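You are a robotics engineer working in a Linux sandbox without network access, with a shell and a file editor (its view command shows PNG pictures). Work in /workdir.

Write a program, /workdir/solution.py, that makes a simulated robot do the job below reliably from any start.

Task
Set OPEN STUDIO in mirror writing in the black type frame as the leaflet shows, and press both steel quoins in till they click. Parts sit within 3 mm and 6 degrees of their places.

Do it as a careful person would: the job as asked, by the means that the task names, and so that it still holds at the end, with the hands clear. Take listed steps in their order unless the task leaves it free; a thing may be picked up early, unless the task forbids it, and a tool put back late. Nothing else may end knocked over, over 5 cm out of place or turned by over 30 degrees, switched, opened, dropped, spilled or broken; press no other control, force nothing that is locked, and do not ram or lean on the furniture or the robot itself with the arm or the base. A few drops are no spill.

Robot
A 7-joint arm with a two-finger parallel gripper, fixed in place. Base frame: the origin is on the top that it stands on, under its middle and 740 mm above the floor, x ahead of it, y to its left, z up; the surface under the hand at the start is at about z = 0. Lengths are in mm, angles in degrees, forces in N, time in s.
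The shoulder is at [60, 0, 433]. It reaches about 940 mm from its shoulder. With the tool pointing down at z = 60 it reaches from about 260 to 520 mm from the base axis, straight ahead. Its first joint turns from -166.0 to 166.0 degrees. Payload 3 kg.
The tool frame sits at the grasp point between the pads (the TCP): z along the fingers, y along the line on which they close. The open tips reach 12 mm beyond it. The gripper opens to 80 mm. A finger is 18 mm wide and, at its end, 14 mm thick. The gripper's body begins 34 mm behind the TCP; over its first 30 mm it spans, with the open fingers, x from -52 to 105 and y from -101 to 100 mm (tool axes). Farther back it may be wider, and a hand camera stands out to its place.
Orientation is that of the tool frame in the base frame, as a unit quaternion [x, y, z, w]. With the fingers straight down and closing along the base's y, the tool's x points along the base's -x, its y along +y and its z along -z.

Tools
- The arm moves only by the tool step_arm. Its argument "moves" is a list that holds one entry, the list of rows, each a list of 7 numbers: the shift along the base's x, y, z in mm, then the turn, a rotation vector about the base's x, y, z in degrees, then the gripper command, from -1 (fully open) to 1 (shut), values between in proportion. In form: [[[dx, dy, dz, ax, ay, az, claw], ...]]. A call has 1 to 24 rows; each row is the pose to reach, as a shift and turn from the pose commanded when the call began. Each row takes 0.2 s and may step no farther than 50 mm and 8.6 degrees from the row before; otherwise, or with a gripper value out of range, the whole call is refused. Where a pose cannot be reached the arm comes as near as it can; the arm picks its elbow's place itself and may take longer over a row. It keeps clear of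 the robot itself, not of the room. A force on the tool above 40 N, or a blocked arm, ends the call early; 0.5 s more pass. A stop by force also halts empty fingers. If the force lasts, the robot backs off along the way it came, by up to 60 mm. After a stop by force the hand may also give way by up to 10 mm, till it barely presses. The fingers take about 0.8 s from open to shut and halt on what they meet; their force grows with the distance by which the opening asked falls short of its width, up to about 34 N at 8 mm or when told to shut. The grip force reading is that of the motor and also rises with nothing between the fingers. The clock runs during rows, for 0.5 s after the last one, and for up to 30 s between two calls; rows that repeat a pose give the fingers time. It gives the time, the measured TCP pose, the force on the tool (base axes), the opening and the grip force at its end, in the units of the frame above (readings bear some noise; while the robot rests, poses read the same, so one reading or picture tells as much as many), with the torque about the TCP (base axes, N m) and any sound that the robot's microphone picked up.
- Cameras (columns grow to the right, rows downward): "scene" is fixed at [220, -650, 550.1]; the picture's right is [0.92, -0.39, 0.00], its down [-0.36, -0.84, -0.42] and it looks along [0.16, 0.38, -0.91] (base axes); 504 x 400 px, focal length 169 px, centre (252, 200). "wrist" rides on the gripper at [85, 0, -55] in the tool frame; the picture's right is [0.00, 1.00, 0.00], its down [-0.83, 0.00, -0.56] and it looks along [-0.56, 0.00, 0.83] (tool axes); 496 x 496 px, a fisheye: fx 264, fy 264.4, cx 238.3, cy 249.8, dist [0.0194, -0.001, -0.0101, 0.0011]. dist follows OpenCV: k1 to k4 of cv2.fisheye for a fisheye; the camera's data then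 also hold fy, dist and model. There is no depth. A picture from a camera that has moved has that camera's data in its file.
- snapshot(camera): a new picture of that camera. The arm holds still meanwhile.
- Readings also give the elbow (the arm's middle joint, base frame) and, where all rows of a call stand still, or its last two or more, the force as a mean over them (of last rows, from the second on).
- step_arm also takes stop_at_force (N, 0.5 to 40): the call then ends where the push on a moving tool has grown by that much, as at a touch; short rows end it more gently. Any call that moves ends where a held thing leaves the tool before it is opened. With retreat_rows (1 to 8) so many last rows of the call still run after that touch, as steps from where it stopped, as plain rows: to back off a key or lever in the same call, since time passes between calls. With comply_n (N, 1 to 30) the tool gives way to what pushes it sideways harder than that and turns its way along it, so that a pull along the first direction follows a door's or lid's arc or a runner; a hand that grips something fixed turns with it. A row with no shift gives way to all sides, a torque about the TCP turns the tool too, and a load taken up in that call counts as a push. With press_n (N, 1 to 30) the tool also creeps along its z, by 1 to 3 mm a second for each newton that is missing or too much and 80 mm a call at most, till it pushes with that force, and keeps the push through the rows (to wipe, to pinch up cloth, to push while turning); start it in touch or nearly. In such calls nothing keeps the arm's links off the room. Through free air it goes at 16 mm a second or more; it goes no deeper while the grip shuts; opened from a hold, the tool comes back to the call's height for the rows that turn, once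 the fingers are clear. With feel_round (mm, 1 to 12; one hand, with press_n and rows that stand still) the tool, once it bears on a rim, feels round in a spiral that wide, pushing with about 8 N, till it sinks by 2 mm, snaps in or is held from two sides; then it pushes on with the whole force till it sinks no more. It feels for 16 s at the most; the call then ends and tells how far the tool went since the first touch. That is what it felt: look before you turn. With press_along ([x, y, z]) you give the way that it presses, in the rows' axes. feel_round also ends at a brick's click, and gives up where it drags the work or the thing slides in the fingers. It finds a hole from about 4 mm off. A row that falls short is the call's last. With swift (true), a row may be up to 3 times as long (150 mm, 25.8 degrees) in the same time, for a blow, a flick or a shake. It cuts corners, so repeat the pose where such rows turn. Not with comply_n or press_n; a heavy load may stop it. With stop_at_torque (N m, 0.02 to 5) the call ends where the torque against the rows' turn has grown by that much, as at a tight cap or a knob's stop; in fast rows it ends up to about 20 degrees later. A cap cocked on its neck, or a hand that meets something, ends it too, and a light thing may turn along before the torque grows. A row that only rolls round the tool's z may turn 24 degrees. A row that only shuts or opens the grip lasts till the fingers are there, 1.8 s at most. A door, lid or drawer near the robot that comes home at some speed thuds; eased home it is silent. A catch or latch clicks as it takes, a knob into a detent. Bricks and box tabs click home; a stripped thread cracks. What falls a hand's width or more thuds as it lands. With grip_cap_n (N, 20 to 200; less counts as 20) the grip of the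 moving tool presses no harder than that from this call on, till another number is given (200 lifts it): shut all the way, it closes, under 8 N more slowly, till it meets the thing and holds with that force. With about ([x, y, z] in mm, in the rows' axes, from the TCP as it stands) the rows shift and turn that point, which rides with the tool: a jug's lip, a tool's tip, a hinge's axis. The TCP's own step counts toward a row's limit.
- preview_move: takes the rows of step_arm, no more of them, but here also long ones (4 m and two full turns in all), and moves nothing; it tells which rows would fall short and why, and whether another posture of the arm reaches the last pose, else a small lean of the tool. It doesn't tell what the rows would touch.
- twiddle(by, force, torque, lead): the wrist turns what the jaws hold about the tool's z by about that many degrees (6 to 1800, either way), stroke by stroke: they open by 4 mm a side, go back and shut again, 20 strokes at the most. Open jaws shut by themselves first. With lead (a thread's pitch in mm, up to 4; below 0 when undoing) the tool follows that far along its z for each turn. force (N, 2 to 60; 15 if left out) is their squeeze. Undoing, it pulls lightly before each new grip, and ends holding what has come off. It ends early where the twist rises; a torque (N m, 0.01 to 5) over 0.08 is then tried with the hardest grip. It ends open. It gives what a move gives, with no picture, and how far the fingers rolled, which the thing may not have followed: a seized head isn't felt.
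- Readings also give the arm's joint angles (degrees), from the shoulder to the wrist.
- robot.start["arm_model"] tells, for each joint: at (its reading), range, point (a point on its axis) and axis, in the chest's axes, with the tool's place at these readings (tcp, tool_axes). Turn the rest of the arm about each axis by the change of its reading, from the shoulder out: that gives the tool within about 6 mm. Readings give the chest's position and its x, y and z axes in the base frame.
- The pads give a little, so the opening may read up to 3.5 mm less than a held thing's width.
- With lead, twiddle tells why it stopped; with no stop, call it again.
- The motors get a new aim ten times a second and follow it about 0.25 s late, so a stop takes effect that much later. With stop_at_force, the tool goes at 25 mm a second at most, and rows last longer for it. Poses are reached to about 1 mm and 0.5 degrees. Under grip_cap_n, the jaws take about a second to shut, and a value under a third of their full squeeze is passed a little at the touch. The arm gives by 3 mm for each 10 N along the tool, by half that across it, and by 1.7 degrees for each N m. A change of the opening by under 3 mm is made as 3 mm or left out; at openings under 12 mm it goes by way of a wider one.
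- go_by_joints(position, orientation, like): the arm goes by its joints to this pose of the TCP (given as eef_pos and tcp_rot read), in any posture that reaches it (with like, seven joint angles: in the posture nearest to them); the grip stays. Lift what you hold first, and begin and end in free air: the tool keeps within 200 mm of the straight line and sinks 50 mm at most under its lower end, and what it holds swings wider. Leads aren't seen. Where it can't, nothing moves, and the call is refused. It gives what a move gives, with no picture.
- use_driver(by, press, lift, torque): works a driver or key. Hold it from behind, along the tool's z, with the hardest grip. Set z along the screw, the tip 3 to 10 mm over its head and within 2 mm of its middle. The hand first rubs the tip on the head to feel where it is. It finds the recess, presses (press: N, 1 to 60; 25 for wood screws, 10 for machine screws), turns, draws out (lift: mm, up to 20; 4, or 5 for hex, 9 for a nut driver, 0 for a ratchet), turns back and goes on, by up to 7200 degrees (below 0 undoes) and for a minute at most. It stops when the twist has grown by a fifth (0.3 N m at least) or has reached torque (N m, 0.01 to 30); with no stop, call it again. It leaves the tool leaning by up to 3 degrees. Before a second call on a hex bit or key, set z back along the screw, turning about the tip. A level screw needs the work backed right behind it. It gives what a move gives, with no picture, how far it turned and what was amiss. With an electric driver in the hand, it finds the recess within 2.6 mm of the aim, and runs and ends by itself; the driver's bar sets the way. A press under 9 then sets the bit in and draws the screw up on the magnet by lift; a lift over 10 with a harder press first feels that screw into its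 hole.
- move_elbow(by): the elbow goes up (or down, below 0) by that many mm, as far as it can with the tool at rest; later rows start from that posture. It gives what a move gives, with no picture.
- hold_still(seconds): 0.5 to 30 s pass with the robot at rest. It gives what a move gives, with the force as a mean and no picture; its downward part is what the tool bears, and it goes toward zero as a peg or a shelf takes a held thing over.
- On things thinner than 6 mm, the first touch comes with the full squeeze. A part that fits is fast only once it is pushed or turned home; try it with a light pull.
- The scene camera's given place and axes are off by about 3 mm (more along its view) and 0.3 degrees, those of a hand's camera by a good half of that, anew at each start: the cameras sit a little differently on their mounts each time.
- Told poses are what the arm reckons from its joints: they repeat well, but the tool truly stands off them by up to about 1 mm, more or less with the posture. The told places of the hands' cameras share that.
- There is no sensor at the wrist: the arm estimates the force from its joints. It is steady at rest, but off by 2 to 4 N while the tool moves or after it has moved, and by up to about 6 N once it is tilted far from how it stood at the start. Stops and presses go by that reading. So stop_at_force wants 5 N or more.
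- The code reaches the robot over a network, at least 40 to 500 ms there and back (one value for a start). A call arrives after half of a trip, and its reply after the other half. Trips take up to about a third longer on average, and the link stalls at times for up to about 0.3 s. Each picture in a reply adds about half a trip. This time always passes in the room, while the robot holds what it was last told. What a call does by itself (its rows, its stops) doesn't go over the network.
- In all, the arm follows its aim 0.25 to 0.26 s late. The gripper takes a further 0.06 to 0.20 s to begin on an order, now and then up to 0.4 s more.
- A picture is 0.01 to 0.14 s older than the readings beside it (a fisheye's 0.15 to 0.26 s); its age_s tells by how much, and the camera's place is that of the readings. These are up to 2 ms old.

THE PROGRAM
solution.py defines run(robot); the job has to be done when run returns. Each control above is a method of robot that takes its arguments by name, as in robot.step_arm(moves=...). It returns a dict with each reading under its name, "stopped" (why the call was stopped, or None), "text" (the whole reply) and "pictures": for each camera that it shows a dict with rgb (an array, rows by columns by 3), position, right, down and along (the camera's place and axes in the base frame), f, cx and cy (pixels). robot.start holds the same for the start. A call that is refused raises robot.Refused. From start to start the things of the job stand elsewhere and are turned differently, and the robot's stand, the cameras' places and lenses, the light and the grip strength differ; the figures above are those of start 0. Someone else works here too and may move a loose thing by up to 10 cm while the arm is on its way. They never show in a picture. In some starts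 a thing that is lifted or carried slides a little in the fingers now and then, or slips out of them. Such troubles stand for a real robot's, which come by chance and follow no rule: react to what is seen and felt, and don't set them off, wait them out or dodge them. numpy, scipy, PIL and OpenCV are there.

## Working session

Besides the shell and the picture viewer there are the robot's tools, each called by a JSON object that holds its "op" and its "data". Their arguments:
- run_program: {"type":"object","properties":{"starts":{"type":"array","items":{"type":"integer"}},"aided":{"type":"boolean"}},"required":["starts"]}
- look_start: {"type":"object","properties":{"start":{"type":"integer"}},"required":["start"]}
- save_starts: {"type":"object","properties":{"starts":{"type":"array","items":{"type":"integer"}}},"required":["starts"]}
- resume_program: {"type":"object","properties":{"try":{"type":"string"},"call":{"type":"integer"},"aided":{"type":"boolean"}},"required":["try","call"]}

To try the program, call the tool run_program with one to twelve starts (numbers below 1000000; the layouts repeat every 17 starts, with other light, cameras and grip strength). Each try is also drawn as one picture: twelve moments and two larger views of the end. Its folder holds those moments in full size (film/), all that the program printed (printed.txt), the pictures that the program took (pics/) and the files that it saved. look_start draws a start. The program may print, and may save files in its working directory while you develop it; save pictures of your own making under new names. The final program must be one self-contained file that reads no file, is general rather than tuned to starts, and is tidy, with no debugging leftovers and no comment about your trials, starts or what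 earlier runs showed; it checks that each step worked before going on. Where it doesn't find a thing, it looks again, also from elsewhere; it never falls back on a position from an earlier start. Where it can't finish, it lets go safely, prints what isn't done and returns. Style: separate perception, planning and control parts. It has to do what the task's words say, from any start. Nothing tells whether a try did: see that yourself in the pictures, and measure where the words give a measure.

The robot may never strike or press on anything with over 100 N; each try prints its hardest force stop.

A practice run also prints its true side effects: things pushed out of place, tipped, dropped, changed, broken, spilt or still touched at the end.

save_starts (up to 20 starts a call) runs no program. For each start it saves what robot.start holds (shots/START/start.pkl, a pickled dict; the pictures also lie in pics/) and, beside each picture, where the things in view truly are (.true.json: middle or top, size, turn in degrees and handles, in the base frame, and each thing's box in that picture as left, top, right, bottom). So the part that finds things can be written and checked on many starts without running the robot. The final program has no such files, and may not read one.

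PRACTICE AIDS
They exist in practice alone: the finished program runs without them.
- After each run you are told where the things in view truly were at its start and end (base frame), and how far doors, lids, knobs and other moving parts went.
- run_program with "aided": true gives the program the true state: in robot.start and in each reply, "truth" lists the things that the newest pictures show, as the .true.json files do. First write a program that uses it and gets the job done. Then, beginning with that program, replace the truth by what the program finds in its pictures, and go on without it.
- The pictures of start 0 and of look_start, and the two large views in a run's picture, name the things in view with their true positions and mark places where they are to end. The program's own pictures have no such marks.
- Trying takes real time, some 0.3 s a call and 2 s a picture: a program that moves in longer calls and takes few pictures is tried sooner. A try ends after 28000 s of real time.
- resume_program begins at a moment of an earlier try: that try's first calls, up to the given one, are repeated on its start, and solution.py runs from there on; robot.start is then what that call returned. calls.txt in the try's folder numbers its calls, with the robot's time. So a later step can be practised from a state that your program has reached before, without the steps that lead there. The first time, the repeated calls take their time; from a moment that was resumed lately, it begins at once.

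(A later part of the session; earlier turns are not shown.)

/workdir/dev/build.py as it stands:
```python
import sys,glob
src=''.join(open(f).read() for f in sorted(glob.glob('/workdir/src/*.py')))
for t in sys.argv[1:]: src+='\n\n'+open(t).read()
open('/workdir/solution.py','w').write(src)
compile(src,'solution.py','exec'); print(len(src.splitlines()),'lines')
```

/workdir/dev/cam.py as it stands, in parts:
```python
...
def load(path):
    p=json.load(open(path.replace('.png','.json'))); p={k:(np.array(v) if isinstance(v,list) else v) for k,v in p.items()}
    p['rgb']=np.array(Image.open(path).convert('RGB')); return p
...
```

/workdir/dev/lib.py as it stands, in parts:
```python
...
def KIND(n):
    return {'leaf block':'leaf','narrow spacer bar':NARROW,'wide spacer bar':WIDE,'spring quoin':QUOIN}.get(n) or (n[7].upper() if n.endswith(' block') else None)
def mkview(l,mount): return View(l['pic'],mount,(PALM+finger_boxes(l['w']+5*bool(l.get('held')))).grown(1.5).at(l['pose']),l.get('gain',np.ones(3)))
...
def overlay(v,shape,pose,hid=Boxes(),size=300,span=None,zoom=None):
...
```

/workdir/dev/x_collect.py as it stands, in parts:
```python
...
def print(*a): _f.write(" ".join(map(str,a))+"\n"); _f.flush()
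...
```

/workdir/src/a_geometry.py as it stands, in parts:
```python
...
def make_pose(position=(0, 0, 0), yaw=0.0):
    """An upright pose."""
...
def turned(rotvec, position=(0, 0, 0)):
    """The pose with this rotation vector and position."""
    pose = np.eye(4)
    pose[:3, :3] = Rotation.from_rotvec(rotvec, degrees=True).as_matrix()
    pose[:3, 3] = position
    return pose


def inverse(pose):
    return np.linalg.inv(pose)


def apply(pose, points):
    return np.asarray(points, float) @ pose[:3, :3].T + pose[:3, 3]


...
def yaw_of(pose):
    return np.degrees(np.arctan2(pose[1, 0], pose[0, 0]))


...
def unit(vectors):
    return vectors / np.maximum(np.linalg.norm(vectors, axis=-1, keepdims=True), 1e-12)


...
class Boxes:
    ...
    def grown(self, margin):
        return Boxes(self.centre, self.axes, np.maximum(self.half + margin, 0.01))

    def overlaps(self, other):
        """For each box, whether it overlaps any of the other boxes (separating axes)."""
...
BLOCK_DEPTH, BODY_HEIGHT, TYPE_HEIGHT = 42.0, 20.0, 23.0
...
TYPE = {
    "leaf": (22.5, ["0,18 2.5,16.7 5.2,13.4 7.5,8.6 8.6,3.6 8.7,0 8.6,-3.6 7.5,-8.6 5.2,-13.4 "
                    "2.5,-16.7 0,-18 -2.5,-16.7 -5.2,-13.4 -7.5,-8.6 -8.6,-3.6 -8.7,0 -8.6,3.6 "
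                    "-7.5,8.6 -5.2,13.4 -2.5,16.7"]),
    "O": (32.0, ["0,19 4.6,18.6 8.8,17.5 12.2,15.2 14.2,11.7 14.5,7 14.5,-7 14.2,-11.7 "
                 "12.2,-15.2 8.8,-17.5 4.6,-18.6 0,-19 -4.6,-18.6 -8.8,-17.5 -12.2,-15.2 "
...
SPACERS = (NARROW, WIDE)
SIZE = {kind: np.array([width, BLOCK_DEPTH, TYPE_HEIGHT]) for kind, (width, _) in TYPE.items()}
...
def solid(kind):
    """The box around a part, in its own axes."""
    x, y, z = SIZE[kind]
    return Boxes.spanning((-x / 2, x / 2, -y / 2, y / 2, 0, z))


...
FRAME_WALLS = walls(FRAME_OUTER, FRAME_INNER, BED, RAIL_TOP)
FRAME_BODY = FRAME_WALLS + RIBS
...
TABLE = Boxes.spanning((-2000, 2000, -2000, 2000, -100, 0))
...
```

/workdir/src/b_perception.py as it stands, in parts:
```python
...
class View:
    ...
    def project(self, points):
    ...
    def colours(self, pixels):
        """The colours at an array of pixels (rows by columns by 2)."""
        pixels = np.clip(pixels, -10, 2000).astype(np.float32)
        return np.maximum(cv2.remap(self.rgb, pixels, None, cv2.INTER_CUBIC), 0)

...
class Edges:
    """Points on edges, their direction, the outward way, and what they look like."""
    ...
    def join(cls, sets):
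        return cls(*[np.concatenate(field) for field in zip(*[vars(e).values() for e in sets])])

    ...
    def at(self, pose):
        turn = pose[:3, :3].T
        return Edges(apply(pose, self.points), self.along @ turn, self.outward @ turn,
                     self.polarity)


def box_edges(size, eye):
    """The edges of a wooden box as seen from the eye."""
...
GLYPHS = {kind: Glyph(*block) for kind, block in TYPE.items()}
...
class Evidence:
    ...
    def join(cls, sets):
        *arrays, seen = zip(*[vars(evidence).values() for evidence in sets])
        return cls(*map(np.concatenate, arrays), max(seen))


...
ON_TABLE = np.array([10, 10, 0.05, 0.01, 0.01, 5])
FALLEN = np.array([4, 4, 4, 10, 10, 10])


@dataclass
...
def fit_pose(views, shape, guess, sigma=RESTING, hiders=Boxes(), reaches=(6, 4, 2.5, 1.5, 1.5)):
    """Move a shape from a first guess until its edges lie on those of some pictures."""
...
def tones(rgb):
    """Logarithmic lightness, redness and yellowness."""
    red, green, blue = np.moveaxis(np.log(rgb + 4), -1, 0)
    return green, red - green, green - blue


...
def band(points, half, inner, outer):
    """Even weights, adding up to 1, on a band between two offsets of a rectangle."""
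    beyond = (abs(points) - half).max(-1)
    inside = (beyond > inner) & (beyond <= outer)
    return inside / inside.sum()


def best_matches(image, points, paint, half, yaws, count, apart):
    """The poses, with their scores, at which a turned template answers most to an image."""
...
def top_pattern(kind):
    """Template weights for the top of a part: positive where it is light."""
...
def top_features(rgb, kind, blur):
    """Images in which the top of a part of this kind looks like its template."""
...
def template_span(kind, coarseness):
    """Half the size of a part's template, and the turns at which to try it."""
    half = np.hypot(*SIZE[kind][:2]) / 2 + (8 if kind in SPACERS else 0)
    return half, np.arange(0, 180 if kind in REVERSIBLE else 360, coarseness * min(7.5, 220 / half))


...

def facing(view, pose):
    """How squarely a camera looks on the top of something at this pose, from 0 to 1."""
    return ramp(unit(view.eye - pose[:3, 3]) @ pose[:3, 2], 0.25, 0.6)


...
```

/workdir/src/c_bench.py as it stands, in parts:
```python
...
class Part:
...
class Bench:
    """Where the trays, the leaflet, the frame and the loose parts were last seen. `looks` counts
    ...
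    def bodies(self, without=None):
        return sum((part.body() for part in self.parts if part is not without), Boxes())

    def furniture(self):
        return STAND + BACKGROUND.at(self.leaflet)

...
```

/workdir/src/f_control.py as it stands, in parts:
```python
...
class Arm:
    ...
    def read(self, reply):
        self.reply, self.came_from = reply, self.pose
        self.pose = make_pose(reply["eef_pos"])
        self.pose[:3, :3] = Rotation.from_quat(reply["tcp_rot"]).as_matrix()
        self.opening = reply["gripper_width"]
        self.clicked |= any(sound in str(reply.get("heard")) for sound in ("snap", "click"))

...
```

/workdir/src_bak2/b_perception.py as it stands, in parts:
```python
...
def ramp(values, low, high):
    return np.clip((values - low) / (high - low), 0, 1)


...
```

```bash
cd /workdir; cat src/g_job.py
```

```text
# ======================================================================================
# Control: the job
# ======================================================================================

GUARD = 8.0   # a push that ends a careful move, in N
# Ever firmer presses for a quoin. The last ones go on to the arm's own limit of 40 N.
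PRESSES = [dict(step=1.5, stop_at_force=22), dict(step=1.5, stop_at_force=33), dict(step=1.5),
           dict(step=3.5)]
OVERVIEW, SEARCH_HEIGHT = 340.0, 160.0
STEPS_PER_PLACE = 30


class Job:
    def __init__(self, robot):
        self.robot, self.arm = robot, Arm(robot)
        self.places = lay_out()
        self.bench = None
        self.held = self.hold = self.grip = None   # the part in the hand, and how it is held

    # ---- getting about ----

    def travel(self, goal, *then, obstacles=None):
        """Go to a pose from which the arm can go on to the poses `then`. Gives False if there
        is no way. A contorted arm is first set right in free air, unless it carries a part."""
        arm, plain = self.arm, in_reach(np.array([goal, *then]), PLANNED).all()
        if arm.contorted() and plain and self.bench and not self.held:
            for low, high in havens(arm.aim, goal, self.bench.obstacles())[:12]:
                if self.go(low):
                    arm.change_posture(high)
                    break
        return self.go(goal, then, obstacles)

    def go(self, goal, then=(), obstacles=None):
        """Take the first free route that the arm can follow. Gives False if there is none."""
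        arm = self.arm
        obstacles = obstacles or self.bench.obstacles(without=self.held)
        load = load_boxes(self.held.kind, self.hold) if self.held else Boxes()
        for route in routes(arm.aim, goal, arm.opening, load, obstacles):
            if arm.can_follow([*route, *then]):
                arrived = arm.move(*route, step=25 if self.held else 40)
                self.check_hold()
                if not arrived:
                    self.rise(20)
                    raise Trouble("the arm did not get through")
                arm.raise_elbow()
                return True
        return False

    def visit(self, goals, obstacles=None):
        """Go to the first of some poses that can be reached and take a picture there."""
        known = obstacles or self.bench.obstacles(without=self.held)
        free = (goal for goal in goals if clear(goal, FULL_OPENING, known, ROOMY))
        if any(self.travel(goal, obstacles=known) for goal in islice(free, 6)):
            return self.arm.look()
        return None

    def rise(self, height):
        self.arm.move(raised(self.arm.aim, height), step=15)
        self.check_hold()

    # ---- looking ----

    def survey(self):
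        """Find the trays, the leaflet and the frame, calibrate the hand camera, find the parts."""
        self.rise(max(0.0, OVERVIEW - self.arm.pose[2, 3]))
        self.bench = next(filter(None, map(self.map_bench, filter(None, self.spot_trays()))), None)
        if not self.bench:
            raise Trouble("the trays, the frame or the leaflet were not found")
        self.calibrate()
        for tray, y in product(self.bench.trays, (40, -110)):
            self.search_at(apply(tray, (0, y, 0)), STOCK)
        for _ in range(8):
            if self.bench.missing():
                self.search_at(self.bench.next_spot(), self.bench.missing())

    def spot_trays(self):
        """Tries at finding the trays: with the scene camera, then looking round with the hand."""
        yield find_trays([View(self.robot.start["pictures"]["scene"])])
        views = []
        for pose in lookouts(self.arm.pose):
            if self.travel(pose, obstacles=STAND.grown(4)):
                views.append(self.arm.look())
                yield find_trays(views)

    def map_bench(self, trays):
        """The trays, the leaflet and the frame as seen from high above them, or None."""
        middle = between(trays)
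        rough = STAND.grown(4) + TABLE + BACKGROUND.at(middle @ make_pose((0, 125, 0)))
        goals = [tool_pose(apply(middle, (0, y, OVERVIEW)), yaw_of(middle) + 90 + turn)
                 for turn, y in product((0, 30, -30, 60, -60), (0, 40))]
        for first in range(0, len(goals), 2):
            view = self.visit(goals[first:], rough)
            if view:
                fitted = [fit_pose([view], tray_shape, tray, ON_TABLE, reaches=(10, 6, 4, 2.5, 1.5))
                          for tray in trays]
                trays = [fit.pose if fit.support > 0.4 else tray
                         for fit, tray in zip(fitted, trays)]
                leaflet, frame = find_leaflet(view, trays), find_frame(view, middle[:3, 3])
                if min(leaflet.support, frame.support) > 0.5:
                    return Bench(trays, leaflet.pose, frame.pose)
        return None

    def look_round(self, point, heights, aside=0.0):
        """Views of a point from up to four sides, with the tool `aside` from it."""
        now = twist_of(self.arm.pose)
        heading = bearing_of(tool_pose(point)) - TWIST_MIDDLE
        twists = sorted((-135, -45, 45, 135),
                        key=lambda twist: (abs(twist - now) > 45, twist * np.sign(now)))
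        views = [self.visit([tool_pose((*point[:2], z), heading - twist) @ make_pose((aside, 0, 0))
                             for z in heights]) for twist in twists]
        return [view for view in views if view]

    def calibrate(self):
        """Look at the frame from four sides to find how the hand camera sits on its mount."""
        arm, bench = self.arm, self.bench
        for heights in ((90, 120, 160), (130, 170)):
            views = self.look_round(bench.frame[:3, 3], heights)
            if len(views) > 1:
                mount, frame, support = calibrate_mount(views, bench.frame)
                if support > 0.5:
                    arm.mount, arm.gain, bench.frame = mount, balance_white(views, frame), frame
                    return
            self.find_frame_again()
        raise Trouble("the hand camera could not be calibrated")

    def find_frame_again(self):
        bench = self.bench
        for height in (240, 300):
            view = self.visit(viewpoints(bench.frame[:3, 3], height, self.arm.pose))
            if view:
                fit = find_frame(view, bench.frame[:3, 3], bench.furniture())
                if fit.support > 0.5:
                    bench.move_frame(fit.pose)
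                    return
        raise Trouble("the frame was lost from sight")

    def inspect_frame(self):
        """A picture from where the hand is, to which the frame's pose is refitted."""
        view = self.arm.look(2.5 if self.held else 0)
        if not self.bench.track_frame(view):
            self.find_frame_again()
            raise Trouble("the frame was not where it had been")
        return view

    def search_at(self, point, kinds, focus=None):
        """Look down on a point for parts of some kinds. Gives the known parts seen there."""
        view = self.visit(viewpoints(point, SEARCH_HEIGHT, self.arm.pose))
        if not view:
            return []
        confirmed = self.bench.review(view, focus)
        self.bench.discover(view, kinds)
        return confirmed

    def look_again(self, part):
        """Look at a part from elsewhere, and forget it if it does not show there."""
        bench = self.bench
        if part in bench.parts:
            confirmed = self.search_at(part.pose[:3, 3], bench.missing(), part)
            if part in bench.parts and part not in confirmed:
                bench.forget(part)

    def find(self, kind):
        """Look for a missing part where it was last seen, then around there, then everywhere."""
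        bench = self.bench
        for attempt in range(40):
            self.arm.set_opening(FULL_OPENING)
            if attempt % 8 == 0:
                for fallen in set(bench.missing()) & set(bench.last_seen):
                    self.rescue(fallen, (15, 35, -10, 55, 0)[attempt // 8])
            else:
                self.search_at(bench.next_spot(), bench.missing())
            if kind not in bench.missing():
                return
        raise Missing(f"no {kind} part was found")

    def verify(self, part):
        """See where a part lies now that it has been handled."""
        bench = self.bench
        view = self.inspect_frame() if bench.in_frame(part.pose[:3, 3]) else self.arm.look()
        if part not in bench.review(view, part):
            self.look_again(part)

    # ---- handling parts ----

    def check_hold(self):
        arm, part = self.arm, self.held
        if part and ("left" in (arm.reply["stopped"] or "") or arm.opening < self.grip.width - 5):
            overrun = unit((arm.pose - arm.came_from)[:3, 3]) * min(45, distance(arm.pose, arm.came_from))
            part.pose, self.held = make_pose(-overrun) @ arm.pose @ inverse(self.hold), None
            self.bench.forget(part)
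            self.rise(HOVER)
            raise Trouble(f"the {part.kind} part slipped out")

    def approach(self, part, options):
        """Hover over a part, ready for the first grip that `options` gives and the arm can reach,
        and see that the part is still there. Gives that grip, or None if there is none."""
        arm, bench, tried = self.arm, self.bench, None
        for _ in range(4):
            for grip in islice(untried_first(part, options()), 8):
                arm.set_opening(grip.opening)
                if self.travel(grip.above(part.pose, HOVER), grip.at(part.pose)):
                    break
            else:
                return None
            before = part.pose
            if part not in bench.review(arm.look(), part):
                self.look_again(part)
                raise Trouble(f"the {part.kind} part was not where it had been")
            free = can_take(part.kind, part.pose, grip, bench.obstacles(without=part), SNUG)
            if distance(before, part.pose) < 6 and (grip is tried or free and not arm.contorted()):
                return grip
            tried = grip
        raise Trouble(f"the {part.kind} part could not be approached")

    def take(self, part, options):
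        """Pick a part up. Gives False if none of the grips from `options` can be made."""
        grip = self.approach(part, options)
        if grip:
            self.grasp(part, grip)
        return bool(grip)

    def grasp(self, part, grip):
        """Come down on a part, shut the fingers on it and lift it."""
        arm = self.arm
        arm.move(grip.above(part.pose, NEAR), step=10)
        if not arm.move(grip.at(part.pose), step=4, stop_at_force=GUARD):
            arm.move(grip.above(part.pose, HOVER), step=10)
            part.failed += (grip.hold,)
            raise Trouble(f"the fingers met something beside the {part.kind} part")
        arm.set_opening(0)
        widest = grip.opening - 4 if grip.skew else grip.width + 1.5
        if not grip.width - 4 < arm.opening < widest:
            arm.set_opening(grip.opening)
            arm.move(grip.above(part.pose, HOVER), step=10)
            self.bench.forget(part)
            raise Trouble(f"the grip on the {part.kind} part failed")
        error = (inverse(grip.at(part.pose)) @ arm.pose)[:3, 3]
        self.held, self.grip, self.hold = part, grip, grip.hold @ make_pose(error * (1, 0, 1))
        arm.move(grip.above(part.pose, 1), grip.above(part.pose, CARRY), step=8)
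        self.check_hold()

    def rescue(self, kind, aside):
        """Look for a part that may have fallen. If it lies askew, stand it upright on a tray."""
        arm, bench = self.arm, self.bench
        views = self.look_round(bench.last_seen[kind][:3, 3], (85, 110, 140, 180), aside)
        part = bench.locate_fallen(views, kind) if views else None
        if not part:
            return
        bench.parts.append(part)
        if bench.rests(part.pose):
            part.pose = bench.settled(part.pose)
            return
        try:
            for grip in islice(rescuing_grips(bench, part), 8):
                arm.set_opening(grip.opening)
                if self.travel(grip.above(part.pose, HOVER), grip.at(part.pose)):
                    self.grasp(part, grip)
                    self.hold = toppling_hold(kind, grip)
                    self.put_aside()
                    break
        finally:
            if part in bench.parts and part is not self.held and not bench.rests(part.pose):
                bench.forget(part)

    def let_go(self):
        """Open the fingers, rise, and see where the part has come to lie."""
        arm, part = self.arm, self.held
        part.pose, self.held = self.bench.settled(arm.pose @ inverse(self.hold)), None
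        arm.set_opening(self.grip.width + RELEASE)
        self.rise(HOVER)
        self.verify(part)

    def put_aside(self, place=None):
        """Put the held part down on a tray, so that it can be taken afresh for a place."""
        arm = self.arm
        poses = resting_poses(self.bench, self.held, self.hold, self.grip.width, place, arm.pose)
        for pose in islice(poses, 6):
            if self.travel(raised(pose @ self.hold, CARRY), pose @ self.hold):
                self.lower(raised(pose @ self.hold, -0.3))
                self.let_go()
                return
        raise Trouble(f"there is no room to put the {self.held.kind} part down")

    def lower(self, pose):
        came = self.arm.move(pose, step=3, stop_at_force=GUARD)
        self.check_hold()
        return came

    def hover_over(self, place):
        """Carry the held part over its place and see how it sits in the fingers. Gives the way
        on which to set it down, or None if the hand has no room."""
        arm, bench, part = self.arm, self.bench, self.held

        def landing(hold, spares):
            return find_landing(bench, bench.obstacles(without=part), place, hold,
                                usable_setbacks(bench, part, place), spares)

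        holds = sorted(holds_at_place(part.kind, self.hold),
                       key=lambda hold: effort(arm.pose, bench.frame @ place.home @ hold))
        for spare, hold in product((PLANNED, TIGHT), holds):
            way = landing(hold, [spare])
            if way and self.travel(raised(way[0], CARRY - NEAR), way[-1]):
                self.hold, part.pose = hold, arm.pose @ inverse(hold)
                fit = fit_held(self.inspect_frame(), part.kind, part.pose, self.grip.closing)
                self.hold = inverse(fit.pose) @ arm.pose
                return landing(self.hold, (PLANNED, SNUG, TIGHT))
        return None

    def land(self, place):
        """Set the held part down in the frame. Gives False if the hand has no room for that."""
        arm, poses = self.arm, self.hover_over(place)
        if not poses:
            return False
        arm.move(poses[0], step=10)
        for before, pose in zip(poses, poses[1:]):
            if pose[2, 3] > before[2, 3] - 0.5:
                arm.move(pose, step=0.7, stop_at_force=6)
            elif not (self.lower(pose) or arm.clicked) and arm.pose[2, 3] > poses[-1][2, 3] + 3:
                self.rise(poses[0][2, 3] - arm.pose[2, 3])
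                place.bumps += 1
                if place.bumps % 2 == 0:
                    return False
                raise Trouble(f"the {self.held.kind} part met something in the frame")
        self.let_go()
        return True

    def push_home(self, part, place):
        """Push a part to its place with the shut fingers. Gives False if they have no room."""
        arm = self.arm
        arm.set_opening(0)
        ways = pushes(self.bench, part, place, misplacement(self.bench, part, place)[0])
        ways.sort(key=lambda way: effort(arm.pose, way[0]) + 25 * lean_of(way[0]))
        for start, end in ways:
            if self.travel(raised(start, NEAR), start, end):
                break
        else:
            return False
        place.pushed += 1
        if arm.move(start, step=4, stop_at_force=GUARD):
            back, begun = unit((start - end)[:3, 3]), arm.pose
            if distance(start, end) < 8 or arm.move(make_pose(3 * back) @ end, step=3,
                                                    stop_at_force=GUARD):
                arm.move(end, step=0.7, stop_at_force=6)
            part.pose = make_pose(-back * max(0.0, distance(begun, arm.pose) - 2)) @ part.pose
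            arm.move(make_pose(2 * back) @ arm.aim)
        self.rise(HOVER)
        self.verify(part)
        return True

    def press_in(self, part, place):
        """Press a quoin down with the shut fingers, harder each time, until it clicks."""
        arm = self.arm
        arm.set_opening(0)
        for top in presses(self.bench, part, arm.pose):
            if self.travel(raised(top, NEAR), raised(top, -10)):
                break
        else:
            raise Trouble("there is no room to press the quoin")
        arm.move(raised(top, 4), step=4, stop_at_force=GUARD)
        for press in PRESSES:
            if not arm.clicked:
                arm.move(raised(top, -24), **press)
                arm.move(raised(top, 4), step=4)
        self.rise(HOVER)
        self.verify(part)
        if not arm.clicked:
            place.steps += STEPS_PER_PLACE // 3
            raise Trouble("the quoin did not click")

    # ---- the sequence ----

    def advance(self, place):
        """Take the next step toward filling a place."""
        bench = self.bench
        if self.held:
            if self.held.kind != place.kind:
                self.put_aside()
            elif self.grip.closing != setting_axis(place.kind) or not self.land(place):
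                self.held.failed += (self.grip.hold,)
                self.put_aside(place)
            return
        part = part_for(bench, place, self.places)
        if part is None or place.kind in bench.missing():
            self.find(place.kind)
        elif place.kind == QUOIN and is_home(bench, part, place):
            self.press_in(part, place)
        elif not (lined_up(bench, part, place) and self.push_home(part, place)):
            place.pushed = 0
            if self.take(part, lambda: direct_grips(bench, part, place, self.arm.pose)):
                return
            if not self.take(part, lambda: fetching_grips(bench, part)):
                self.look_again(part)
                raise Trouble(f"the {part.kind} part cannot be reached")
            self.put_aside(place)

    def open_places(self):
        return [place for place in self.places if not is_done(self.bench, place)]

    def set_forme(self):
        """Fill the places in their order, and look the whole frame over at the end."""
        for _ in range(3):
            while self.open_places():
                place = self.open_places()[0]
                place.steps, self.arm.clicked = place.steps + 1, False
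                try:
                    self.advance(place)
                except Missing:
                    raise
                except Trouble as trouble:
                    place.trouble = trouble
                place.locked |= self.arm.clicked
                seat(self.bench, place)
                if place.steps > STEPS_PER_PLACE and not is_done(self.bench, place):
                    raise Trouble(f"the {place.kind} part could not be set: {place.trouble}")
            self.arm.set_opening(FULL_OPENING)
            self.search_at(self.bench.frame[:3, 3], [])
            if not self.open_places():
                return

    def withdraw(self):
        """Put down what the hand still holds and lift it clear."""
        if self.held:
            try:
                self.put_aside()
            except Trouble:
                if self.held:
                    self.lower(raised(self.arm.aim, -self.arm.aim[2, 3]))
                    self.arm.set_opening(self.grip.width + RELEASE)
                    self.held = None
        self.rise(max(0.0, SEARCH_HEIGHT - self.arm.pose[2, 3]))


def run(robot):
    job = Job(robot)
    try:
        job.survey()
        job.set_forme()
    except (Trouble, robot.Refused) as trouble:
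        print(f"Stopped: {trouble}.")
    job.withdraw()
    undone = job.open_places() if job.bench else job.places
    print("Not done: " + ", ".join(place.kind for place in undone) if undone else
          "OPEN STUDIO is set and both quoins have clicked.")
```

```bash
cd /workdir; python3 dev/build.py; cat dev/f1.py; cat dev/lib.py; cat dev/x_drop.py; cat dev/hooks.py
```

```text
2043 lines
# f1.py run:snap ... -> sheet of the views of fallen searches
exec(open('/workdir/dev/lib.py').read())
ims=[]
for a in sys.argv[1:]:
    r,s=a.split(':'); L=pickle.load(open(glob.glob('/workdir/runs/'+r)[0]+'/log.pkl','rb')); s=int(s); kind,n,ls=L[s]['fallen']
    t=min((t for t in L[s]['truth'] if KIND(t['name'])==kind),key=lambda t:np.hypot(*(np.array(t['centre'])-ls[:3,3])[:2]))
    row=[]
    for l in L[s-n+1:s+1]:
        v=mkview(l,l['mount']); u,w=v.project(np.array(t['centre'])); row.append(cv2.resize(cv2.getRectSubPix(l['pic']['rgb'],(150,150),(float(u),float(w))),(225,225)))
    ims+=row+[np.zeros((225,225,3))]*(4-len(row))
sheet(ims,4,'a')
import glob,pickle,time,sys,json
exec(''.join(open(f).read() for f in sorted(glob.glob('/workdir/src/*.py'))))
np.set_printoptions(suppress=True,linewidth=200,precision=2)
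from PIL import Image
def KIND(n):
    return {'leaf block':'leaf','narrow spacer bar':NARROW,'wide spacer bar':WIDE,'spring quoin':QUOIN}.get(n) or (n[7].upper() if n.endswith(' block') else None)
def mkview(l,mount): return View(l['pic'],mount,(PALM+finger_boxes(l['w']+5*bool(l.get('held')))).grown(1.5).at(l['pose']),l.get('gain',np.ones(3)))
def tparts(truth): return [Part(KIND(t['name']),make_pose((*t['centre'][:2],{0:0,5:5.3,3:3}.get(int(t['foot_top_z'][0]),t['foot_top_z'][0])),t['yaw'])) for t in truth if KIND(t['name'])]
def sheet(ims,cols,name):
    h=max(i.shape[0] for i in ims);w=max(i.shape[1] for i in ims)
    S=np.zeros((h*((len(ims)+cols-1)//cols),w*cols,3),np.uint8)
    for k,i in enumerate(ims):
        i=np.clip(i,0,255); i=i if i.ndim==3 else np.dstack([i]*3)
        S[k//cols*h:k//cols*h+i.shape[0],k%cols*w:k%cols*w+i.shape[1]]=i
    Image.fromarray(S).save('/workdir/v/'+name+'.png')
f3=lambda M:'(%.1f,%.1f,%.1f|%.1f)'%(*M[:3,3],yaw_of(M))
def overlay(v,shape,pose,hid=Boxes(),size=300,span=None,zoom=None):
    e=shape(apply(inverse(pose),v.eye)).at(pose); e=e.where(v.shows(e.points,hid)); px=v.project(e.points)
    n,off,c=find_edges(v,e,1.5)
    mid=(px.min(0)+px.max(0))/2; z=zoom or size/(np.ptp(px,axis=0).max()+30)
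    M=np.array([[z,0,size/2-mid[0]*z],[0,z,size/2-mid[1]*z]])
    im=cv2.warpAffine(v.picture['rgb'],M,(size,size),flags=cv2.INTER_CUBIC).astype(float)
    im=np.clip(im*230/np.percentile(im,99),0,255).astype(np.uint8).copy()
    for p,o,k in zip(px,off,c):
        cv2.circle(im,tuple(np.round((M@[*p,1])*8).astype(int)),8,(0,255,0) if abs(o)<.8 and k>10 else (255,0,0),-1,cv2.LINE_AA,3)
    return im
search_span=lambda k:(4,4,0)
# practice only: let go of some carried parts on purpose, log what follows
import random
_R=random.Random(); DROPS=Counter(); _follow=Arm.follow
def _clutter(j,pose):
    b=j.bench; part=pose@inverse(j.hold); probe=solid(j.held.kind).grown((-2,-2,0)).at(make_pose((*part[:2,3],8),yaw_of(part)))
    return probe.overlaps(b.bodies(without=j.held)+FRAME_WALLS.at(b.frame)+TRAY_BODY.at(b.trays)).any()
def follow(arm,poses,**guard):
    j=JOB[0]
    if j.held and sys._getframe(2).f_code.co_name=='go' and len(poses)>3 and not DROPS[j.held.kind] and _R.random()<globals().get('P_DROP',.6) and j.held.kind not in globals().get('NODROP',()):
        c=[i for i in range(1,len(poses)-1) if _clutter(j,poses[i]) and poses[i][2,3]<75]
        if c:
            i=_R.choice(c); DROPS[j.held.kind]+=1; _follow(arm,poses[:i+1]); note('DROP',j.held.kind,f3(poses[i]@inverse(j.hold)))
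            keep=arm.claw; arm.claw=float(np.clip(1-2*(j.grip.width+16)/80,-1,1)); _follow(arm,[arm.aim]*2); _follow(arm,poses[i+1:i+3]); arm.reply=dict(arm.reply,stopped='left'); return False
    return _follow(arm,poses,**guard)
Arm.follow=follow
def _lf(r,b,views,kind):
    t=[t for t in LOG[-1]['truth'] or [] if t['tilt']>2 or t['foot_top_z'][0]>7]
    note('FALLEN',kind,len(views),'snap',len(LOG)-1,r and (f6(r.pose),'tilt %.0f q %.2f'%(np.degrees(np.arccos(r.pose[2,2])),r.quality)),'TRUE',[(x['name'][:9],x['centre'],x['tilt']) for x in t])
    LOG[-1]['fallen']=(kind,len(views),b.last_seen[kind])
_wrap(Bench,'locate_fallen',_lf)
_gr=Job.grasp
def _grasp(j,part,g):
    if part.pose[2,2]<.9999: note('   RESCUE lean rel %.0f world %.0f axis %d'%(np.degrees(np.arcsin(-g.hold[2,0])),np.degrees(np.arccos(-g.at(part.pose)[2,2])),g.closing))
    _gr(j,part,g)
Job.grasp=_grasp
import pickle,time,traceback,sys
np.set_printoptions(suppress=True,linewidth=250,precision=2)
_f=open("dev.txt","w"); LOG=[]; JOB=[None]; NCALL=[0]
def note(*a): _f.write(" ".join(map(str,a))+"\n"); _f.flush()
f3=lambda M:'(%.1f,%.1f,%.1f|%.1f)'%(*M[:3,3],yaw_of(M))
f6=lambda M:'(%.1f,%.1f,%.1f|%.1f,%.1f,%.1f)'%(*M[:3,3],*rotvec_of(M))
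v3=lambda p:'%.1f,%.1f,%.1f'%tuple(p)
KNOWN=('stopped','text','clock','eef_pos','tcp_rot','wrist_force','wrist_torque','gripper_width','grasp_force','joint angles','elbow','truth','pictures','chest position','chest axes',"joints allow a turn about the tool's z of",'mean force','stops so far')
class Spy:
    def __init__(s,r): s._r=r; s.start=r.start; s.Refused=r.Refused
    def __getattr__(s,n):
        def call(**k):
            r=getattr(s._r,n)(**k); NCALL[0]+=1; j=JOB[0]
            if n=='snapshot':
                b=j.bench
                LOG.append(dict(n=NCALL[0],tag=sys._getframe(2).f_code.co_name+'/'+sys._getframe(3).f_code.co_name,pic=r['pictures'][k['camera']],pose=j.arm.pose,w=j.arm.opening,truth=r.get('truth'),mount=j.arm.mount,gain=j.arm.gain,
                    held=j.held and (j.held.kind,j.hold,j.grip.closing),grip=j.held and vars(j.grip),places=[(p.pushed,p.locked) for p in j.places],
                    bench=b and dict(trays=b.trays,leaflet=b.leaflet,frame=b.frame,parts=[(p.kind,p.pose,p.quality) for p in b.parts])))
                note(NCALL[0],' snap',len(LOG)-1,LOG[-1]['tag'])
            elif n=='preview_move':
                if r.get('would fall short'): note(NCALL[0],' PREVIEW',r['text'][:100].replace('\n',' '))
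            else:
                p=np.array(r['eef_pos']); F=np.array(r['wrist_force']); w=''
                if j.bench is not None:
                    q=apply(inverse(j.bench.frame),p)
                    if np.hypot(*q[:2])<130: p=q; F=j.bench.frame[:3,:3].T@F; w='F'
                fr=sys._getframe(1)
                while not isinstance(fr.f_locals.get('self'),Job) and fr.f_back: fr=fr.f_back
                extra={a:b for a,b in r.items() if a not in KNOWN and not a.startswith('stopped in') and n!='move_elbow'}
                st=(r['stopped'] or '').replace("the force on the tool changed by as much as was asked; the commanded pose now lies on the row's line, as far along as the tool got",'GUARD')
                note(NCALL[0],' %.0fs'%r['clock'],fr.f_code.co_name if n=='step_arm' else n,w+v3(p),'f',v3(F),'w',r['gripper_width'],st and 'STOP '+st,extra and 'EXTRA '+str(extra) or '',np.round(r['joint angles']).astype(int).tolist() if fr.f_code.co_name in('travel','go') else '')
            return r
        return call
def _wrap(obj,name,show):
    old=obj[name] if isinstance(obj,dict) else getattr(obj,name)
    def new(*a,**k):
        r=old(*a,**k); show(r,*a,**k); return r
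    obj.__setitem__(name,new) if isinstance(obj,dict) else setattr(obj,name,new)
def _held(r,v,kind,g,c):
    e=inverse(g)@r.pose; note('   SLID' if np.linalg.norm(e[:3,3])>2 or np.linalg.norm(rotvec_of(e))>2.5 or r.agreeing<.6 else '   held',kind,f6(e),'%.2f'%r.agreeing)
_wrap(globals(),'fit_held',_held)
_wrap(globals(),'calibrate_mount',lambda r,v,f:note('   mount',r[0],f3(r[1]),'%.2f'%r[2],len(v)))
_wrap(globals(),'find_leaflet',lambda r,*a:note('   leaflet',f3(r.pose),'%.2f'%r.support))
_wrap(globals(),'find_frame',lambda r,*a:note('   frame',f3(r.pose),'%.2f'%r.support))
_wrap(Bench,'discover',lambda r,b,v,k:note('   discover missing',b.missing()))
_wrap(Bench,'forget',lambda r,b,p:note('   FORGET',p.kind,f3(p.pose)))
_wrap(Trouble,'__init__',lambda r,t,*a:note('TROUBLE',*a))
_mf=Bench.move_frame
def _move_frame(b,pose):
    e=inverse(b.frame)@pose
    if np.hypot(*e[:2,3])>1.2 or abs(yaw_of(e))>.5: note('   FRAMEMOVED',f3(e))
    _mf(b,pose)
Bench.move_frame=_move_frame
_rv=Bench.review
def _review(b,v,*a):
    old={p:p.pose for p in b.parts}; r=_rv(b,v,*a)
    note('   review',' '.join(p.kind[:2]+('F'+f3(inverse(b.frame)@p.pose) if b.in_frame(p.pose[:3,3]) else f3(inverse(old[p])@p.pose)) for p in r if distance(p.pose,JOB[0].arm.pose)<45 or distance(p.pose,old[p])>2)); return r
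Bench.review=_review
_adv=Job.advance
def _advance(j,place):
    if place.steps==1: note('== place',j.places.index(place),place.kind,f3(place.home))
    _adv(j,place)
Job.advance=_advance
_ap=Job.approach
def _approach(j,part,o):
    g=_ap(j,part,o)
    if g: note('   grip',part.kind,'lean %.0f drag %d skew %d axis %d h %.0f'%(np.degrees(np.arccos(min(1,-g.hold[2,2]))),g.drag,g.skew,g.closing,g.hold[2,3]))
    return g
Job.approach=_approach
_init=Job.__init__
def _jinit(j,robot):
    JOB[0]=j; _init(j,Spy(robot))
    if 'ST' in globals():
        b=ST['bench']; a=j.arm; a.mount=ST['mount']; a.gain=ST.get('gain',np.array([.96,.99,1.05]))
        j.bench=Bench(b['trays'],b['leaflet'],b['frame']); j.bench.parts=[Part(*p) for p in b['parts']]
        a.claw=1.0 if ST['held'] or ST['w']<1 else 1-ST['w']/40; j.survey=lambda:None
        for p,(n,k) in zip(j.places,ST.get('places',[(1,False)]*11)): p.pushed,p.locked=n,k
        if ST['held']:
            kind,j.hold,c=ST['held']; j.held=min((p for p in j.bench.parts if p.kind==kind),key=lambda p:distance(p.pose,a.pose))
            j.grip=Grip(**ST['grip']) if ST.get('grip') else grips(kind,True)[0]
Job.__init__=_jinit
_run=run
def run(robot):
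    try: _run(robot)
    except Exception: note('CRASH',traceback.format_exc())
    finally:
        j=JOB[0]
        if j.bench: note('END',*['%s%s'%(p.kind[:2],f3(inverse(j.bench.frame)@p.pose)) for p in j.bench.parts])
        pickle.dump(LOG,open('log.pkl','wb'))
```

```bash
cd /workdir; ls runs | tail -20; grep -h -E "DROP|FALLEN|RESCUE" runs/027_*/dev.txt | cut -c1-220 | head -70
```

```text
024_start140
024_start158
024_start161
025_start108
026_start200
026_start201
026_start202
026_start203
026_start204
026_start205
026_start207
026_start210
026_start212
026_start213
026_start215
026_start216
027_start221
027_start222
027_start227
027_start230
DROP leaf (328.7,-381.1,42.1|90.2)
FALLEN leaf 4 snap 21 ('(333.7,-392.4,14.7|48.2,-81.9,47.2)', 'tilt 91 q 0.76') TRUE [('leaf bloc', [327.0, -403.0, 14.0], 90)]
   RESCUE lean rel 45 world 46 axis 1
DROP P (274.2,-287.2,42.2|-92.0)
FALLEN P 4 snap 35 None TRUE [('letter p ', [299.0, -291.0, 26.0], 90)]
FALLEN P 4 snap 46 None TRUE [('letter p ', [299.0, -291.0, 26.0], 90)]
FALLEN P 4 snap 54 None TRUE [('letter p ', [299.0, -291.0, 26.0], 90)]
FALLEN P 4 snap 62 None TRUE [('letter p ', [299.0, -291.0, 26.0], 90)]
FALLEN P 4 snap 67 None TRUE [('letter p ', [299.0, -291.0, 26.0], 90)]
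DROP O (345.6,318.7,41.9|36.2)
FALLEN O 4 snap 19 ('(350.0,316.7,0.4|-0.1,-0.2,1.8)', 'tilt 0 q 0.80') TRUE []
DROP E (365.9,320.3,41.7|39.6)
FALLEN E 4 snap 36 None TRUE [('letter e ', [351.0, 347.0, 21.0], 90)]
FALLEN E 4 snap 47 None TRUE [('letter e ', [351.0, 347.0, 21.0], 90)]
FALLEN E 4 snap 58 None TRUE [('letter e ', [351.0, 347.0, 21.0], 90)]
FALLEN E 4 snap 67 None TRUE [('letter e ', [351.0, 347.0, 21.0], 90)]
FALLEN E 4 snap 78 None TRUE [('letter e ', [351.0, 347.0, 21.0], 90)]
DROP O (416.2,290.8,41.7|-54.4)
FALLEN O 4 snap 24 ('(422.8,296.8,10.9|13.7,23.5,117.4)', 'tilt 23 q 0.74') TRUE [('letter o ', [426.0, 300.0, 22.0], 23)]
   RESCUE lean rel 30 world 7 axis 0
DROP P (354.1,291.0,41.9|-49.7)
FALLEN P 4 snap 34 ('(345.3,287.2,7.5|-7.1,17.5,-37.0)', 'tilt 19 q 0.85') TRUE [('letter p ', [349.0, 289.0, 18.0], 19)]
   RESCUE lean rel 5 world 16 axis 0
DROP E (371.2,359.0,42.0|-34.4)
FALLEN E 4 snap 46 None TRUE [('letter e ', [347.0, 373.0, 11.0], 90)]
FALLEN E 4 snap 57 None TRUE [('letter e ', [347.0, 373.0, 11.0], 90)]
FALLEN E 4 snap 67 None TRUE [('letter e ', [347.0, 373.0, 11.0], 90)]
FALLEN E 4 snap 76 None TRUE [('letter e ', [347.0, 373.0, 11.0], 90)]
FALLEN E 4 snap 87 None TRUE [('letter e ', [347.0, 373.0, 11.0], 90)]
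DROP E (415.0,26.0,41.9|21.3)
FALLEN E 4 snap 26 None TRUE [('letter e ', [439.0, 37.0, 37.0], 90)]
FALLEN O 4 snap 37 None TRUE [('letter e ', [439.0, 37.0, 37.0], 90)]
FALLEN E 4 snap 41 None TRUE [('letter e ', [439.0, 37.0, 37.0], 90)]
FALLEN O 4 snap 52 None TRUE [('letter e ', [439.0, 37.0, 37.0], 90)]
FALLEN E 4 snap 56 None TRUE [('letter e ', [439.0, 37.0, 37.0], 90)]
FALLEN leaf 4 snap 60 ('(460.8,47.9,3.3|0.3,-1.3,48.9)', 'tilt 1 q 0.52') TRUE [('letter e ', [439.0, 37.0, 37.0], 90)]
FALLEN O 4 snap 71 None TRUE [('letter e ', [439.0, 37.0, 37.0], 90)]
FALLEN E 4 snap 75 None TRUE [('letter e ', [439.0, 37.0, 37.0], 90)]
FALLEN O 4 snap 86 None TRUE [('letter e ', [439.0, 37.0, 37.0], 90)]
FALLEN E 4 snap 90 None TRUE [('letter e ', [439.0, 37.0, 37.0], 90)]
FALLEN leaf 4 snap 94 ('(460.7,48.1,3.5|0.4,-1.2,49.2)', 'tilt 1 q 0.57') TRUE [('letter e ', [439.0, 37.0, 37.0], 90)]
```

```bash
cd /workdir; python3 dev/f1.py 027_start221:46 027_start221:62 027_start222:47 027_start222:67 027_start227:67 027_start230:56
```

```text
(no output)
```

View /workdir/v/a.png

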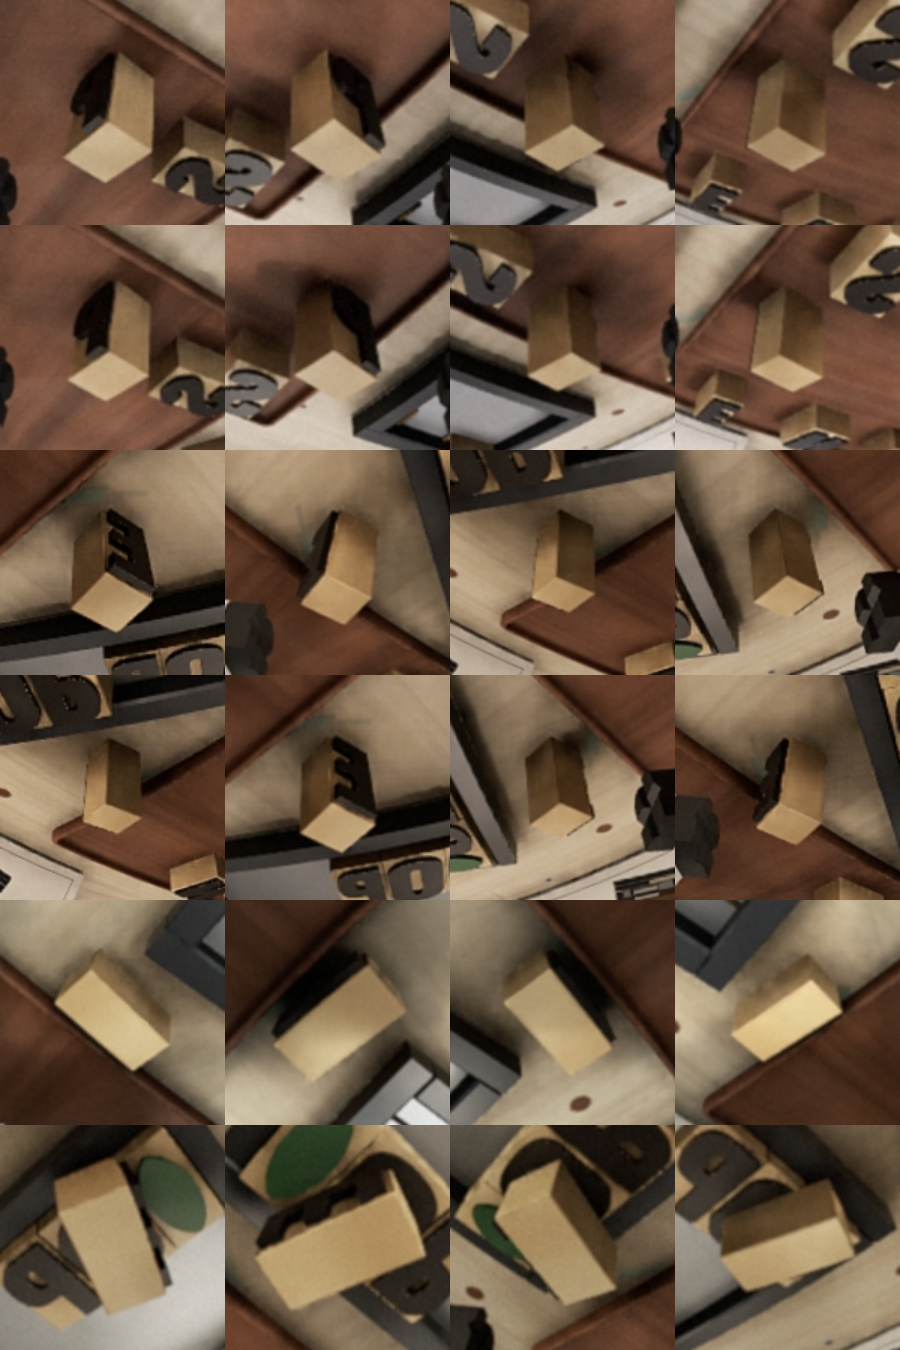

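```bash
cd /workdir; cat dev/ed.py; cat > /tmp/e1.py <<'EOF'
exec(open('/workdir/dev/ed.py').read())
s=open('/workdir/src/b_perception.py').read()
i=s.index('def facing(view, pose):')
s=s[:i]+'''# ======================================================================================
# Perception: parts that have fallen
# ======================================================================================

def facing(view, pose):
    """How squarely a camera looks on the top of something at this pose, from 0 to 1."""
    return ramp(unit(view.eye - pose[:3, 3]) @ pose[:3, 2], 0.25, 0.6)


def sweep(views, images, axes, paint, half, yaws):
    """Lay an image of each view over the others on a stack of planes around some axes. Gives
    the poses, with their scores, at which a template answers most there."""
    line, levels = np.arange(-56 - half, 56 + half, 2), np.arange(-60, 61, 5)
    stack = np.stack(np.meshgrid(levels, line, line, indexing="ij")[::-1], -1)
    stack = stack.reshape(-1, len(line), 3)
    points, weights = apply(axes, stack), [facing(view, axes) for view in views]
    blend = np.zeros(points.shape[:2])
    for view, image, weight in zip(views, images, weights):
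        if weight:
            pixels = view.project(points).astype(np.float32)
            blend += weight * cv2.remap(image.astype(np.float32), pixels, None, cv2.INTER_LINEAR)
    blend *= (points[..., 2] > -6) * (points[..., 2] < 75) / max(sum(weights), 1)
    sheet = 2.0 * np.dstack(np.meshgrid(range(len(line)), range(len(stack))))
    for pose, score in best_matches(blend, sheet, paint, half, yaws, 6, 14):
        column, row = np.round(pose[:2, 3] / 2).astype(int)
        yield axes @ make_pose(stack[row, column], yaw_of(pose)), score


def best_first(matches):
    return [pose for pose, _ in sorted(matches, key=lambda match: -match[1])]


def guess_tilted(views, kind, point):
    """Rough poses for a part near a point whose top shows, at whatever tilt."""
    images = [top_features(view.rgb, kind, 10)[-1] for view in views]
    step, count = (6, 3) if kind in SPACERS else (18, 5)
    planes = [make_pose((*point[:2], 28), turn) @ turned((tilt, 0, 0))
              for tilt in step * np.arange(count) for turn in
              np.linspace(0, 360, round(360 / step * np.sin(np.radians(tilt))) or 1, False)]
    tops = [match for axes in planes
            for match in sweep(views, images, axes, top_pattern(kind), *template_span(kind, 2))]
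    return [top @ make_pose((0, 0, -min(SIZE[kind][2], 21.5))) for top in best_first(tops)]


def body_size(kind):
    return np.minimum(SIZE[kind], (np.inf, np.inf, BODY_HEIGHT))


def guess_toppled(views, kind, point):
    """Rough poses for a wooden part near a point that lies on a side or stands on an end, by
    the plain face that is then on top."""
    images, size, guesses = [view.rgb @ (1, 0, -1) for view in views], body_size(kind), []
    for up in (0, 1) if kind in TYPE else (1,):
        half = np.array([size[1 - up], size[2]]) / 2
        lying = (make_pose((0, half[1], -size[up] / 2)) @ turned((90, 0, 0))
                 @ make_pose(yaw=90 * (1 - up)))
        tops = sweep(views, images, make_pose((*point[:2], 28)),
                     lambda p: band(p, half, -6, 0) - band(p, half, 0, 5), np.hypot(*half) + 7,
                     np.arange(0, 180, 300 / max(half[0], 30)))
        guesses += [(top @ lying, score) for top, score in tops]
    return best_first(guesses)


def inked_share(views, kind, pose):
    """How much of the face of a supposed block shows ink, in the views that it faces."""
    rim = GLYPHS[kind].rim
    points = apply(pose, rim.points - 1.5 * rim.outward)
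    seen = [view.colours(view.project(points)[None])[0] for view in views if facing(view, pose)]
    return np.mean(sum(tones(np.array(seen))[1:]) < 0.45) if seen else 0.0


def fit_toppled(views, kind, guess, hiders):
    """Fit the body of a wooden part, and turn a block so that its face is the inked side.
    Gives the fit and how much it looks like a part of its kind."""
    size = body_size(kind)
    fit = fit_pose(views, lambda eye: box_edges(size, eye), guess, FALLEN, hiders, FALLEN_REACHES)
    if kind not in TYPE:
        return fit, 1.0
    middle = make_pose((0, 0, size[2] / 2))
    ways = [fit.pose @ middle @ turned(turn) @ inverse(middle)
            for turn in (np.zeros(3), *(180 * np.eye(3)))]
    fit.pose = max(ways, key=lambda pose: inked_share(views, kind, pose))
    return fit, inked_share(views, kind, fit.pose)
'''
s=s.replace("FALLEN = np.array([4, 4, 4, 10, 10, 10])\n","FALLEN = np.array([4, 4, 4, 10, 10, 10])\nFALLEN_REACHES = (7, 5, 3, 2, 1.5, 1.5)\n")
open('/workdir/src/b_perception.py','w').write(s)
EOF
cp -r src /tmp/src_pre; python3 /tmp/e1.py
cat > dev/f2.py <<'EOF'
# f2.py run:snap ... -> toppled candidates
exec(open('/workdir/dev/lib.py').read())
ims=[]
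for a in sys.argv[1:]:
    r,s=a.split(':'); L=pickle.load(open(glob.glob('/workdir/runs/'+r)[0]+'/log.pkl','rb')); s=int(s); kind,n,ls=L[s]['fallen']
    t=max(L[s]['truth'],key=lambda t:t['tilt'] if KIND(t['name']) else -1)
    views=[mkview(l,l['mount']) for l in L[s-n+1:s+1]]
    B=L[s]['bench']; b=Bench(B['trays'],B['leaflet'],B['frame']); b.parts=[Part(*p) for p in B['parts']]
    hiders=b.furniture()+(FRAME_BODY.at(b.frame)+b.bodies()).grown(-1); solids=TABLE+FRAME_WALLS.at(b.frame)+b.bodies()
    room=lambda pose,sl: not solid(kind).grown(-sl).at(pose).overlaps(solids).any()
    t0=time.time(); G=guess_toppled(views,kind,ls[:3,3]); t1=time.time(); out=[]
    for i,g in enumerate(G):
        if not room(g,6): continue
        f,k=fit_toppled(views,kind,g,hiders); c=apply(f.pose,(0,0,11.5))
        out.append((f.support*k,i,f,k,np.linalg.norm(c-t['centre']),room(f.pose,3)))
    out.sort(key=lambda o:-o[0])
    print(a,kind,KIND(t['name']),t['yaw'],'%.1fs %.1fs'%(t1-t0,time.time()-t1),' | '.join('#%d s%.2f a%.2f k%.2f e%.0f %s y%.0f'%(i,f.support,f.agreeing,k,e,'' if ok else 'X',yaw_of(f.pose)) for q,i,f,k,e,ok in out[:4]))
    if out: ims+=[overlay(v,lambda e:Edges.join([box_edges(body_size(kind),e),GLYPHS[kind].rim]),out[0][2].pose,size=200) for v in views]
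sheet(ims[:32],4,'a')
EOF
OMP_NUM_THREADS=1 python3 dev/f2.py 027_start221:{21,35,46,54,62,67} 027_start222:{36,47,58,67,78} 027_start227:{46,57,67,76,87} 027_start230:{26,41,56,75,90,37,52}
```

```text
class F:
    def __init__(s,p): s.p='/workdir/'+p; s.s=open(s.p).read()
    def __enter__(s): return s
    def __call__(s,a,b):
        assert s.s.count(a)>=1,(s.p,a); s.s=s.s.replace(a,b)
    def between(s,a,b,new):
        i=s.s.index(a); j=s.s.index(b,i) if b else len(s.s); s.s=s.s[:i]+new+s.s[j:]
    def __exit__(s,t,*a):
        if t is None: open(s.p,'w').write(s.s)
027_start221:21 leaf leaf -119.0 0.6s 0.4s #1 s0.66 a0.66 k1.00 e1  y76 | #2 s0.65 a0.66 k1.00 e1  y75 | #11 s0.24 a0.28 k0.19 e117 X y-86
027_start221:35 P P -98.0 0.6s 0.0s 
027_start221:46 P P -98.0 0.7s 0.0s 
027_start221:54 P P -98.0 0.6s 0.1s #11 s0.03 a0.04 k0.00 e87 X y23
027_start221:62 P P -98.0 0.5s 0.0s 
027_start221:67 P P -98.0 0.5s 0.0s 
027_start222:36 E E 10.0 0.7s 0.4s #10 s0.12 a0.12 k1.00 e98  y-132 | #8 s0.10 a0.10 k0.04 e69  y101 | #6 s0.22 a0.22 k0.01 e54  y3 | #11 s0.07 a0.08 k0.02 e76  y35
027_start222:47 E E 10.0 0.5s 0.4s #8 s0.12 a0.12 k0.18 e59 X y145 | #9 s0.14 a0.15 k0.07 e69  y-26 | #7 s0.10 a0.11 k0.07 e70  y167 | #10 s0.08 a0.08 k0.00 e71  y-95
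027_start222:58 E E 10.0 0.5s 0.4s #5 s0.76 a0.75 k0.46 e1  y10 | #7 s0.67 a0.66 k0.52 e3  y99 | #9 s0.04 a0.04 k0.00 e71  y-172 | #10 s0.08 a0.08 k0.00 e73  y-74
027_start222:67 E E 10.0 0.5s 0.1s #7 s0.12 a0.13 k0.17 e63  y-59
027_start222:78 E E 10.0 0.5s 0.4s #5 s0.76 a0.75 k0.35 e1  y-170 | #11 s0.06 a0.06 k0.05 e73 X y84 | #8 s0.08 a0.08 k0.00 e72  y-83 | #9 s0.06 a0.08 k0.00 e75  y91
027_start227:46 E E -13.0 0.5s 0.3s #6 s0.76 a0.76 k0.80 e1  y138 | #2 s0.76 a0.76 k0.80 e1  y-44 | #9 s0.11 a0.11 k0.03 e67  y176
027_start227:57 E E -13.0 0.6s 0.4s #6 s0.77 a0.77 k0.85 e1  y-19 | #8 s0.12 a0.13 k0.50 e54  y5 | #11 s0.09 a0.09 k0.50 e75  y-1 | #4 s0.13 a0.15 k0.09 e60  y-25
027_start227:67 E E -13.0 0.5s 0.2s #0 s0.78 a0.77 k0.88 e1  y147 | #3 s0.78 a0.77 k0.88 e1  y148
027_start227:76 E E -13.0 0.6s 0.3s #4 s0.12 a0.12 k0.14 e81  y59 | #2 s0.11 a0.11 k0.00 e61  y-27 | #3 s0.10 a0.11 k0.00 e60  y-42
027_start227:87 E E -13.0 0.5s 0.2s #5 s0.72 a0.71 k0.79 e1  y-15 | #0 s0.73 a0.72 k0.79 e1  y-15
027_start230:26 E E 16.0 0.5s 0.4s #9 s0.74 a0.74 k0.24 e1  y106 | #8 s0.12 a0.12 k0.10 e118  y-78 | #10 s0.12 a0.12 k0.08 e113  y-179 | #2 s0.10 a0.12 k0.00 e105  y-15
027_start230:41 E E 16.0 0.7s 0.2s #2 s0.14 a0.16 k0.03 e116  y88 | #7 s0.09 a0.11 k0.00 e105  y11
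027_start230:56 E E 16.0 0.6s 0.2s #1 s0.46 a0.46 k0.57 e15  y31 | #3 s0.79 a0.79 k0.28 e1  y155
027_start230:75 E E 16.0 0.5s 0.1s #11 s0.12 a0.12 k0.16 e113  y-99
027_start230:90 E E 16.0 1.0s 0.2s #5 s0.81 a0.81 k0.21 e1  y-52 | #1 s0.45 a0.44 k0.33 e15  y-60
027_start230:37 O E 16.0 0.6s 0.2s #4 s0.12 a0.12 k0.10 e87  y107 | #9 s0.10 a0.10 k0.04 e90  y55
027_start230:52 O E 16.0 0.6s 0.2s #7 s0.60 a0.59 k0.58 e6  y-120 | #10 s0.43 a0.44 k0.43 e12  y120
```

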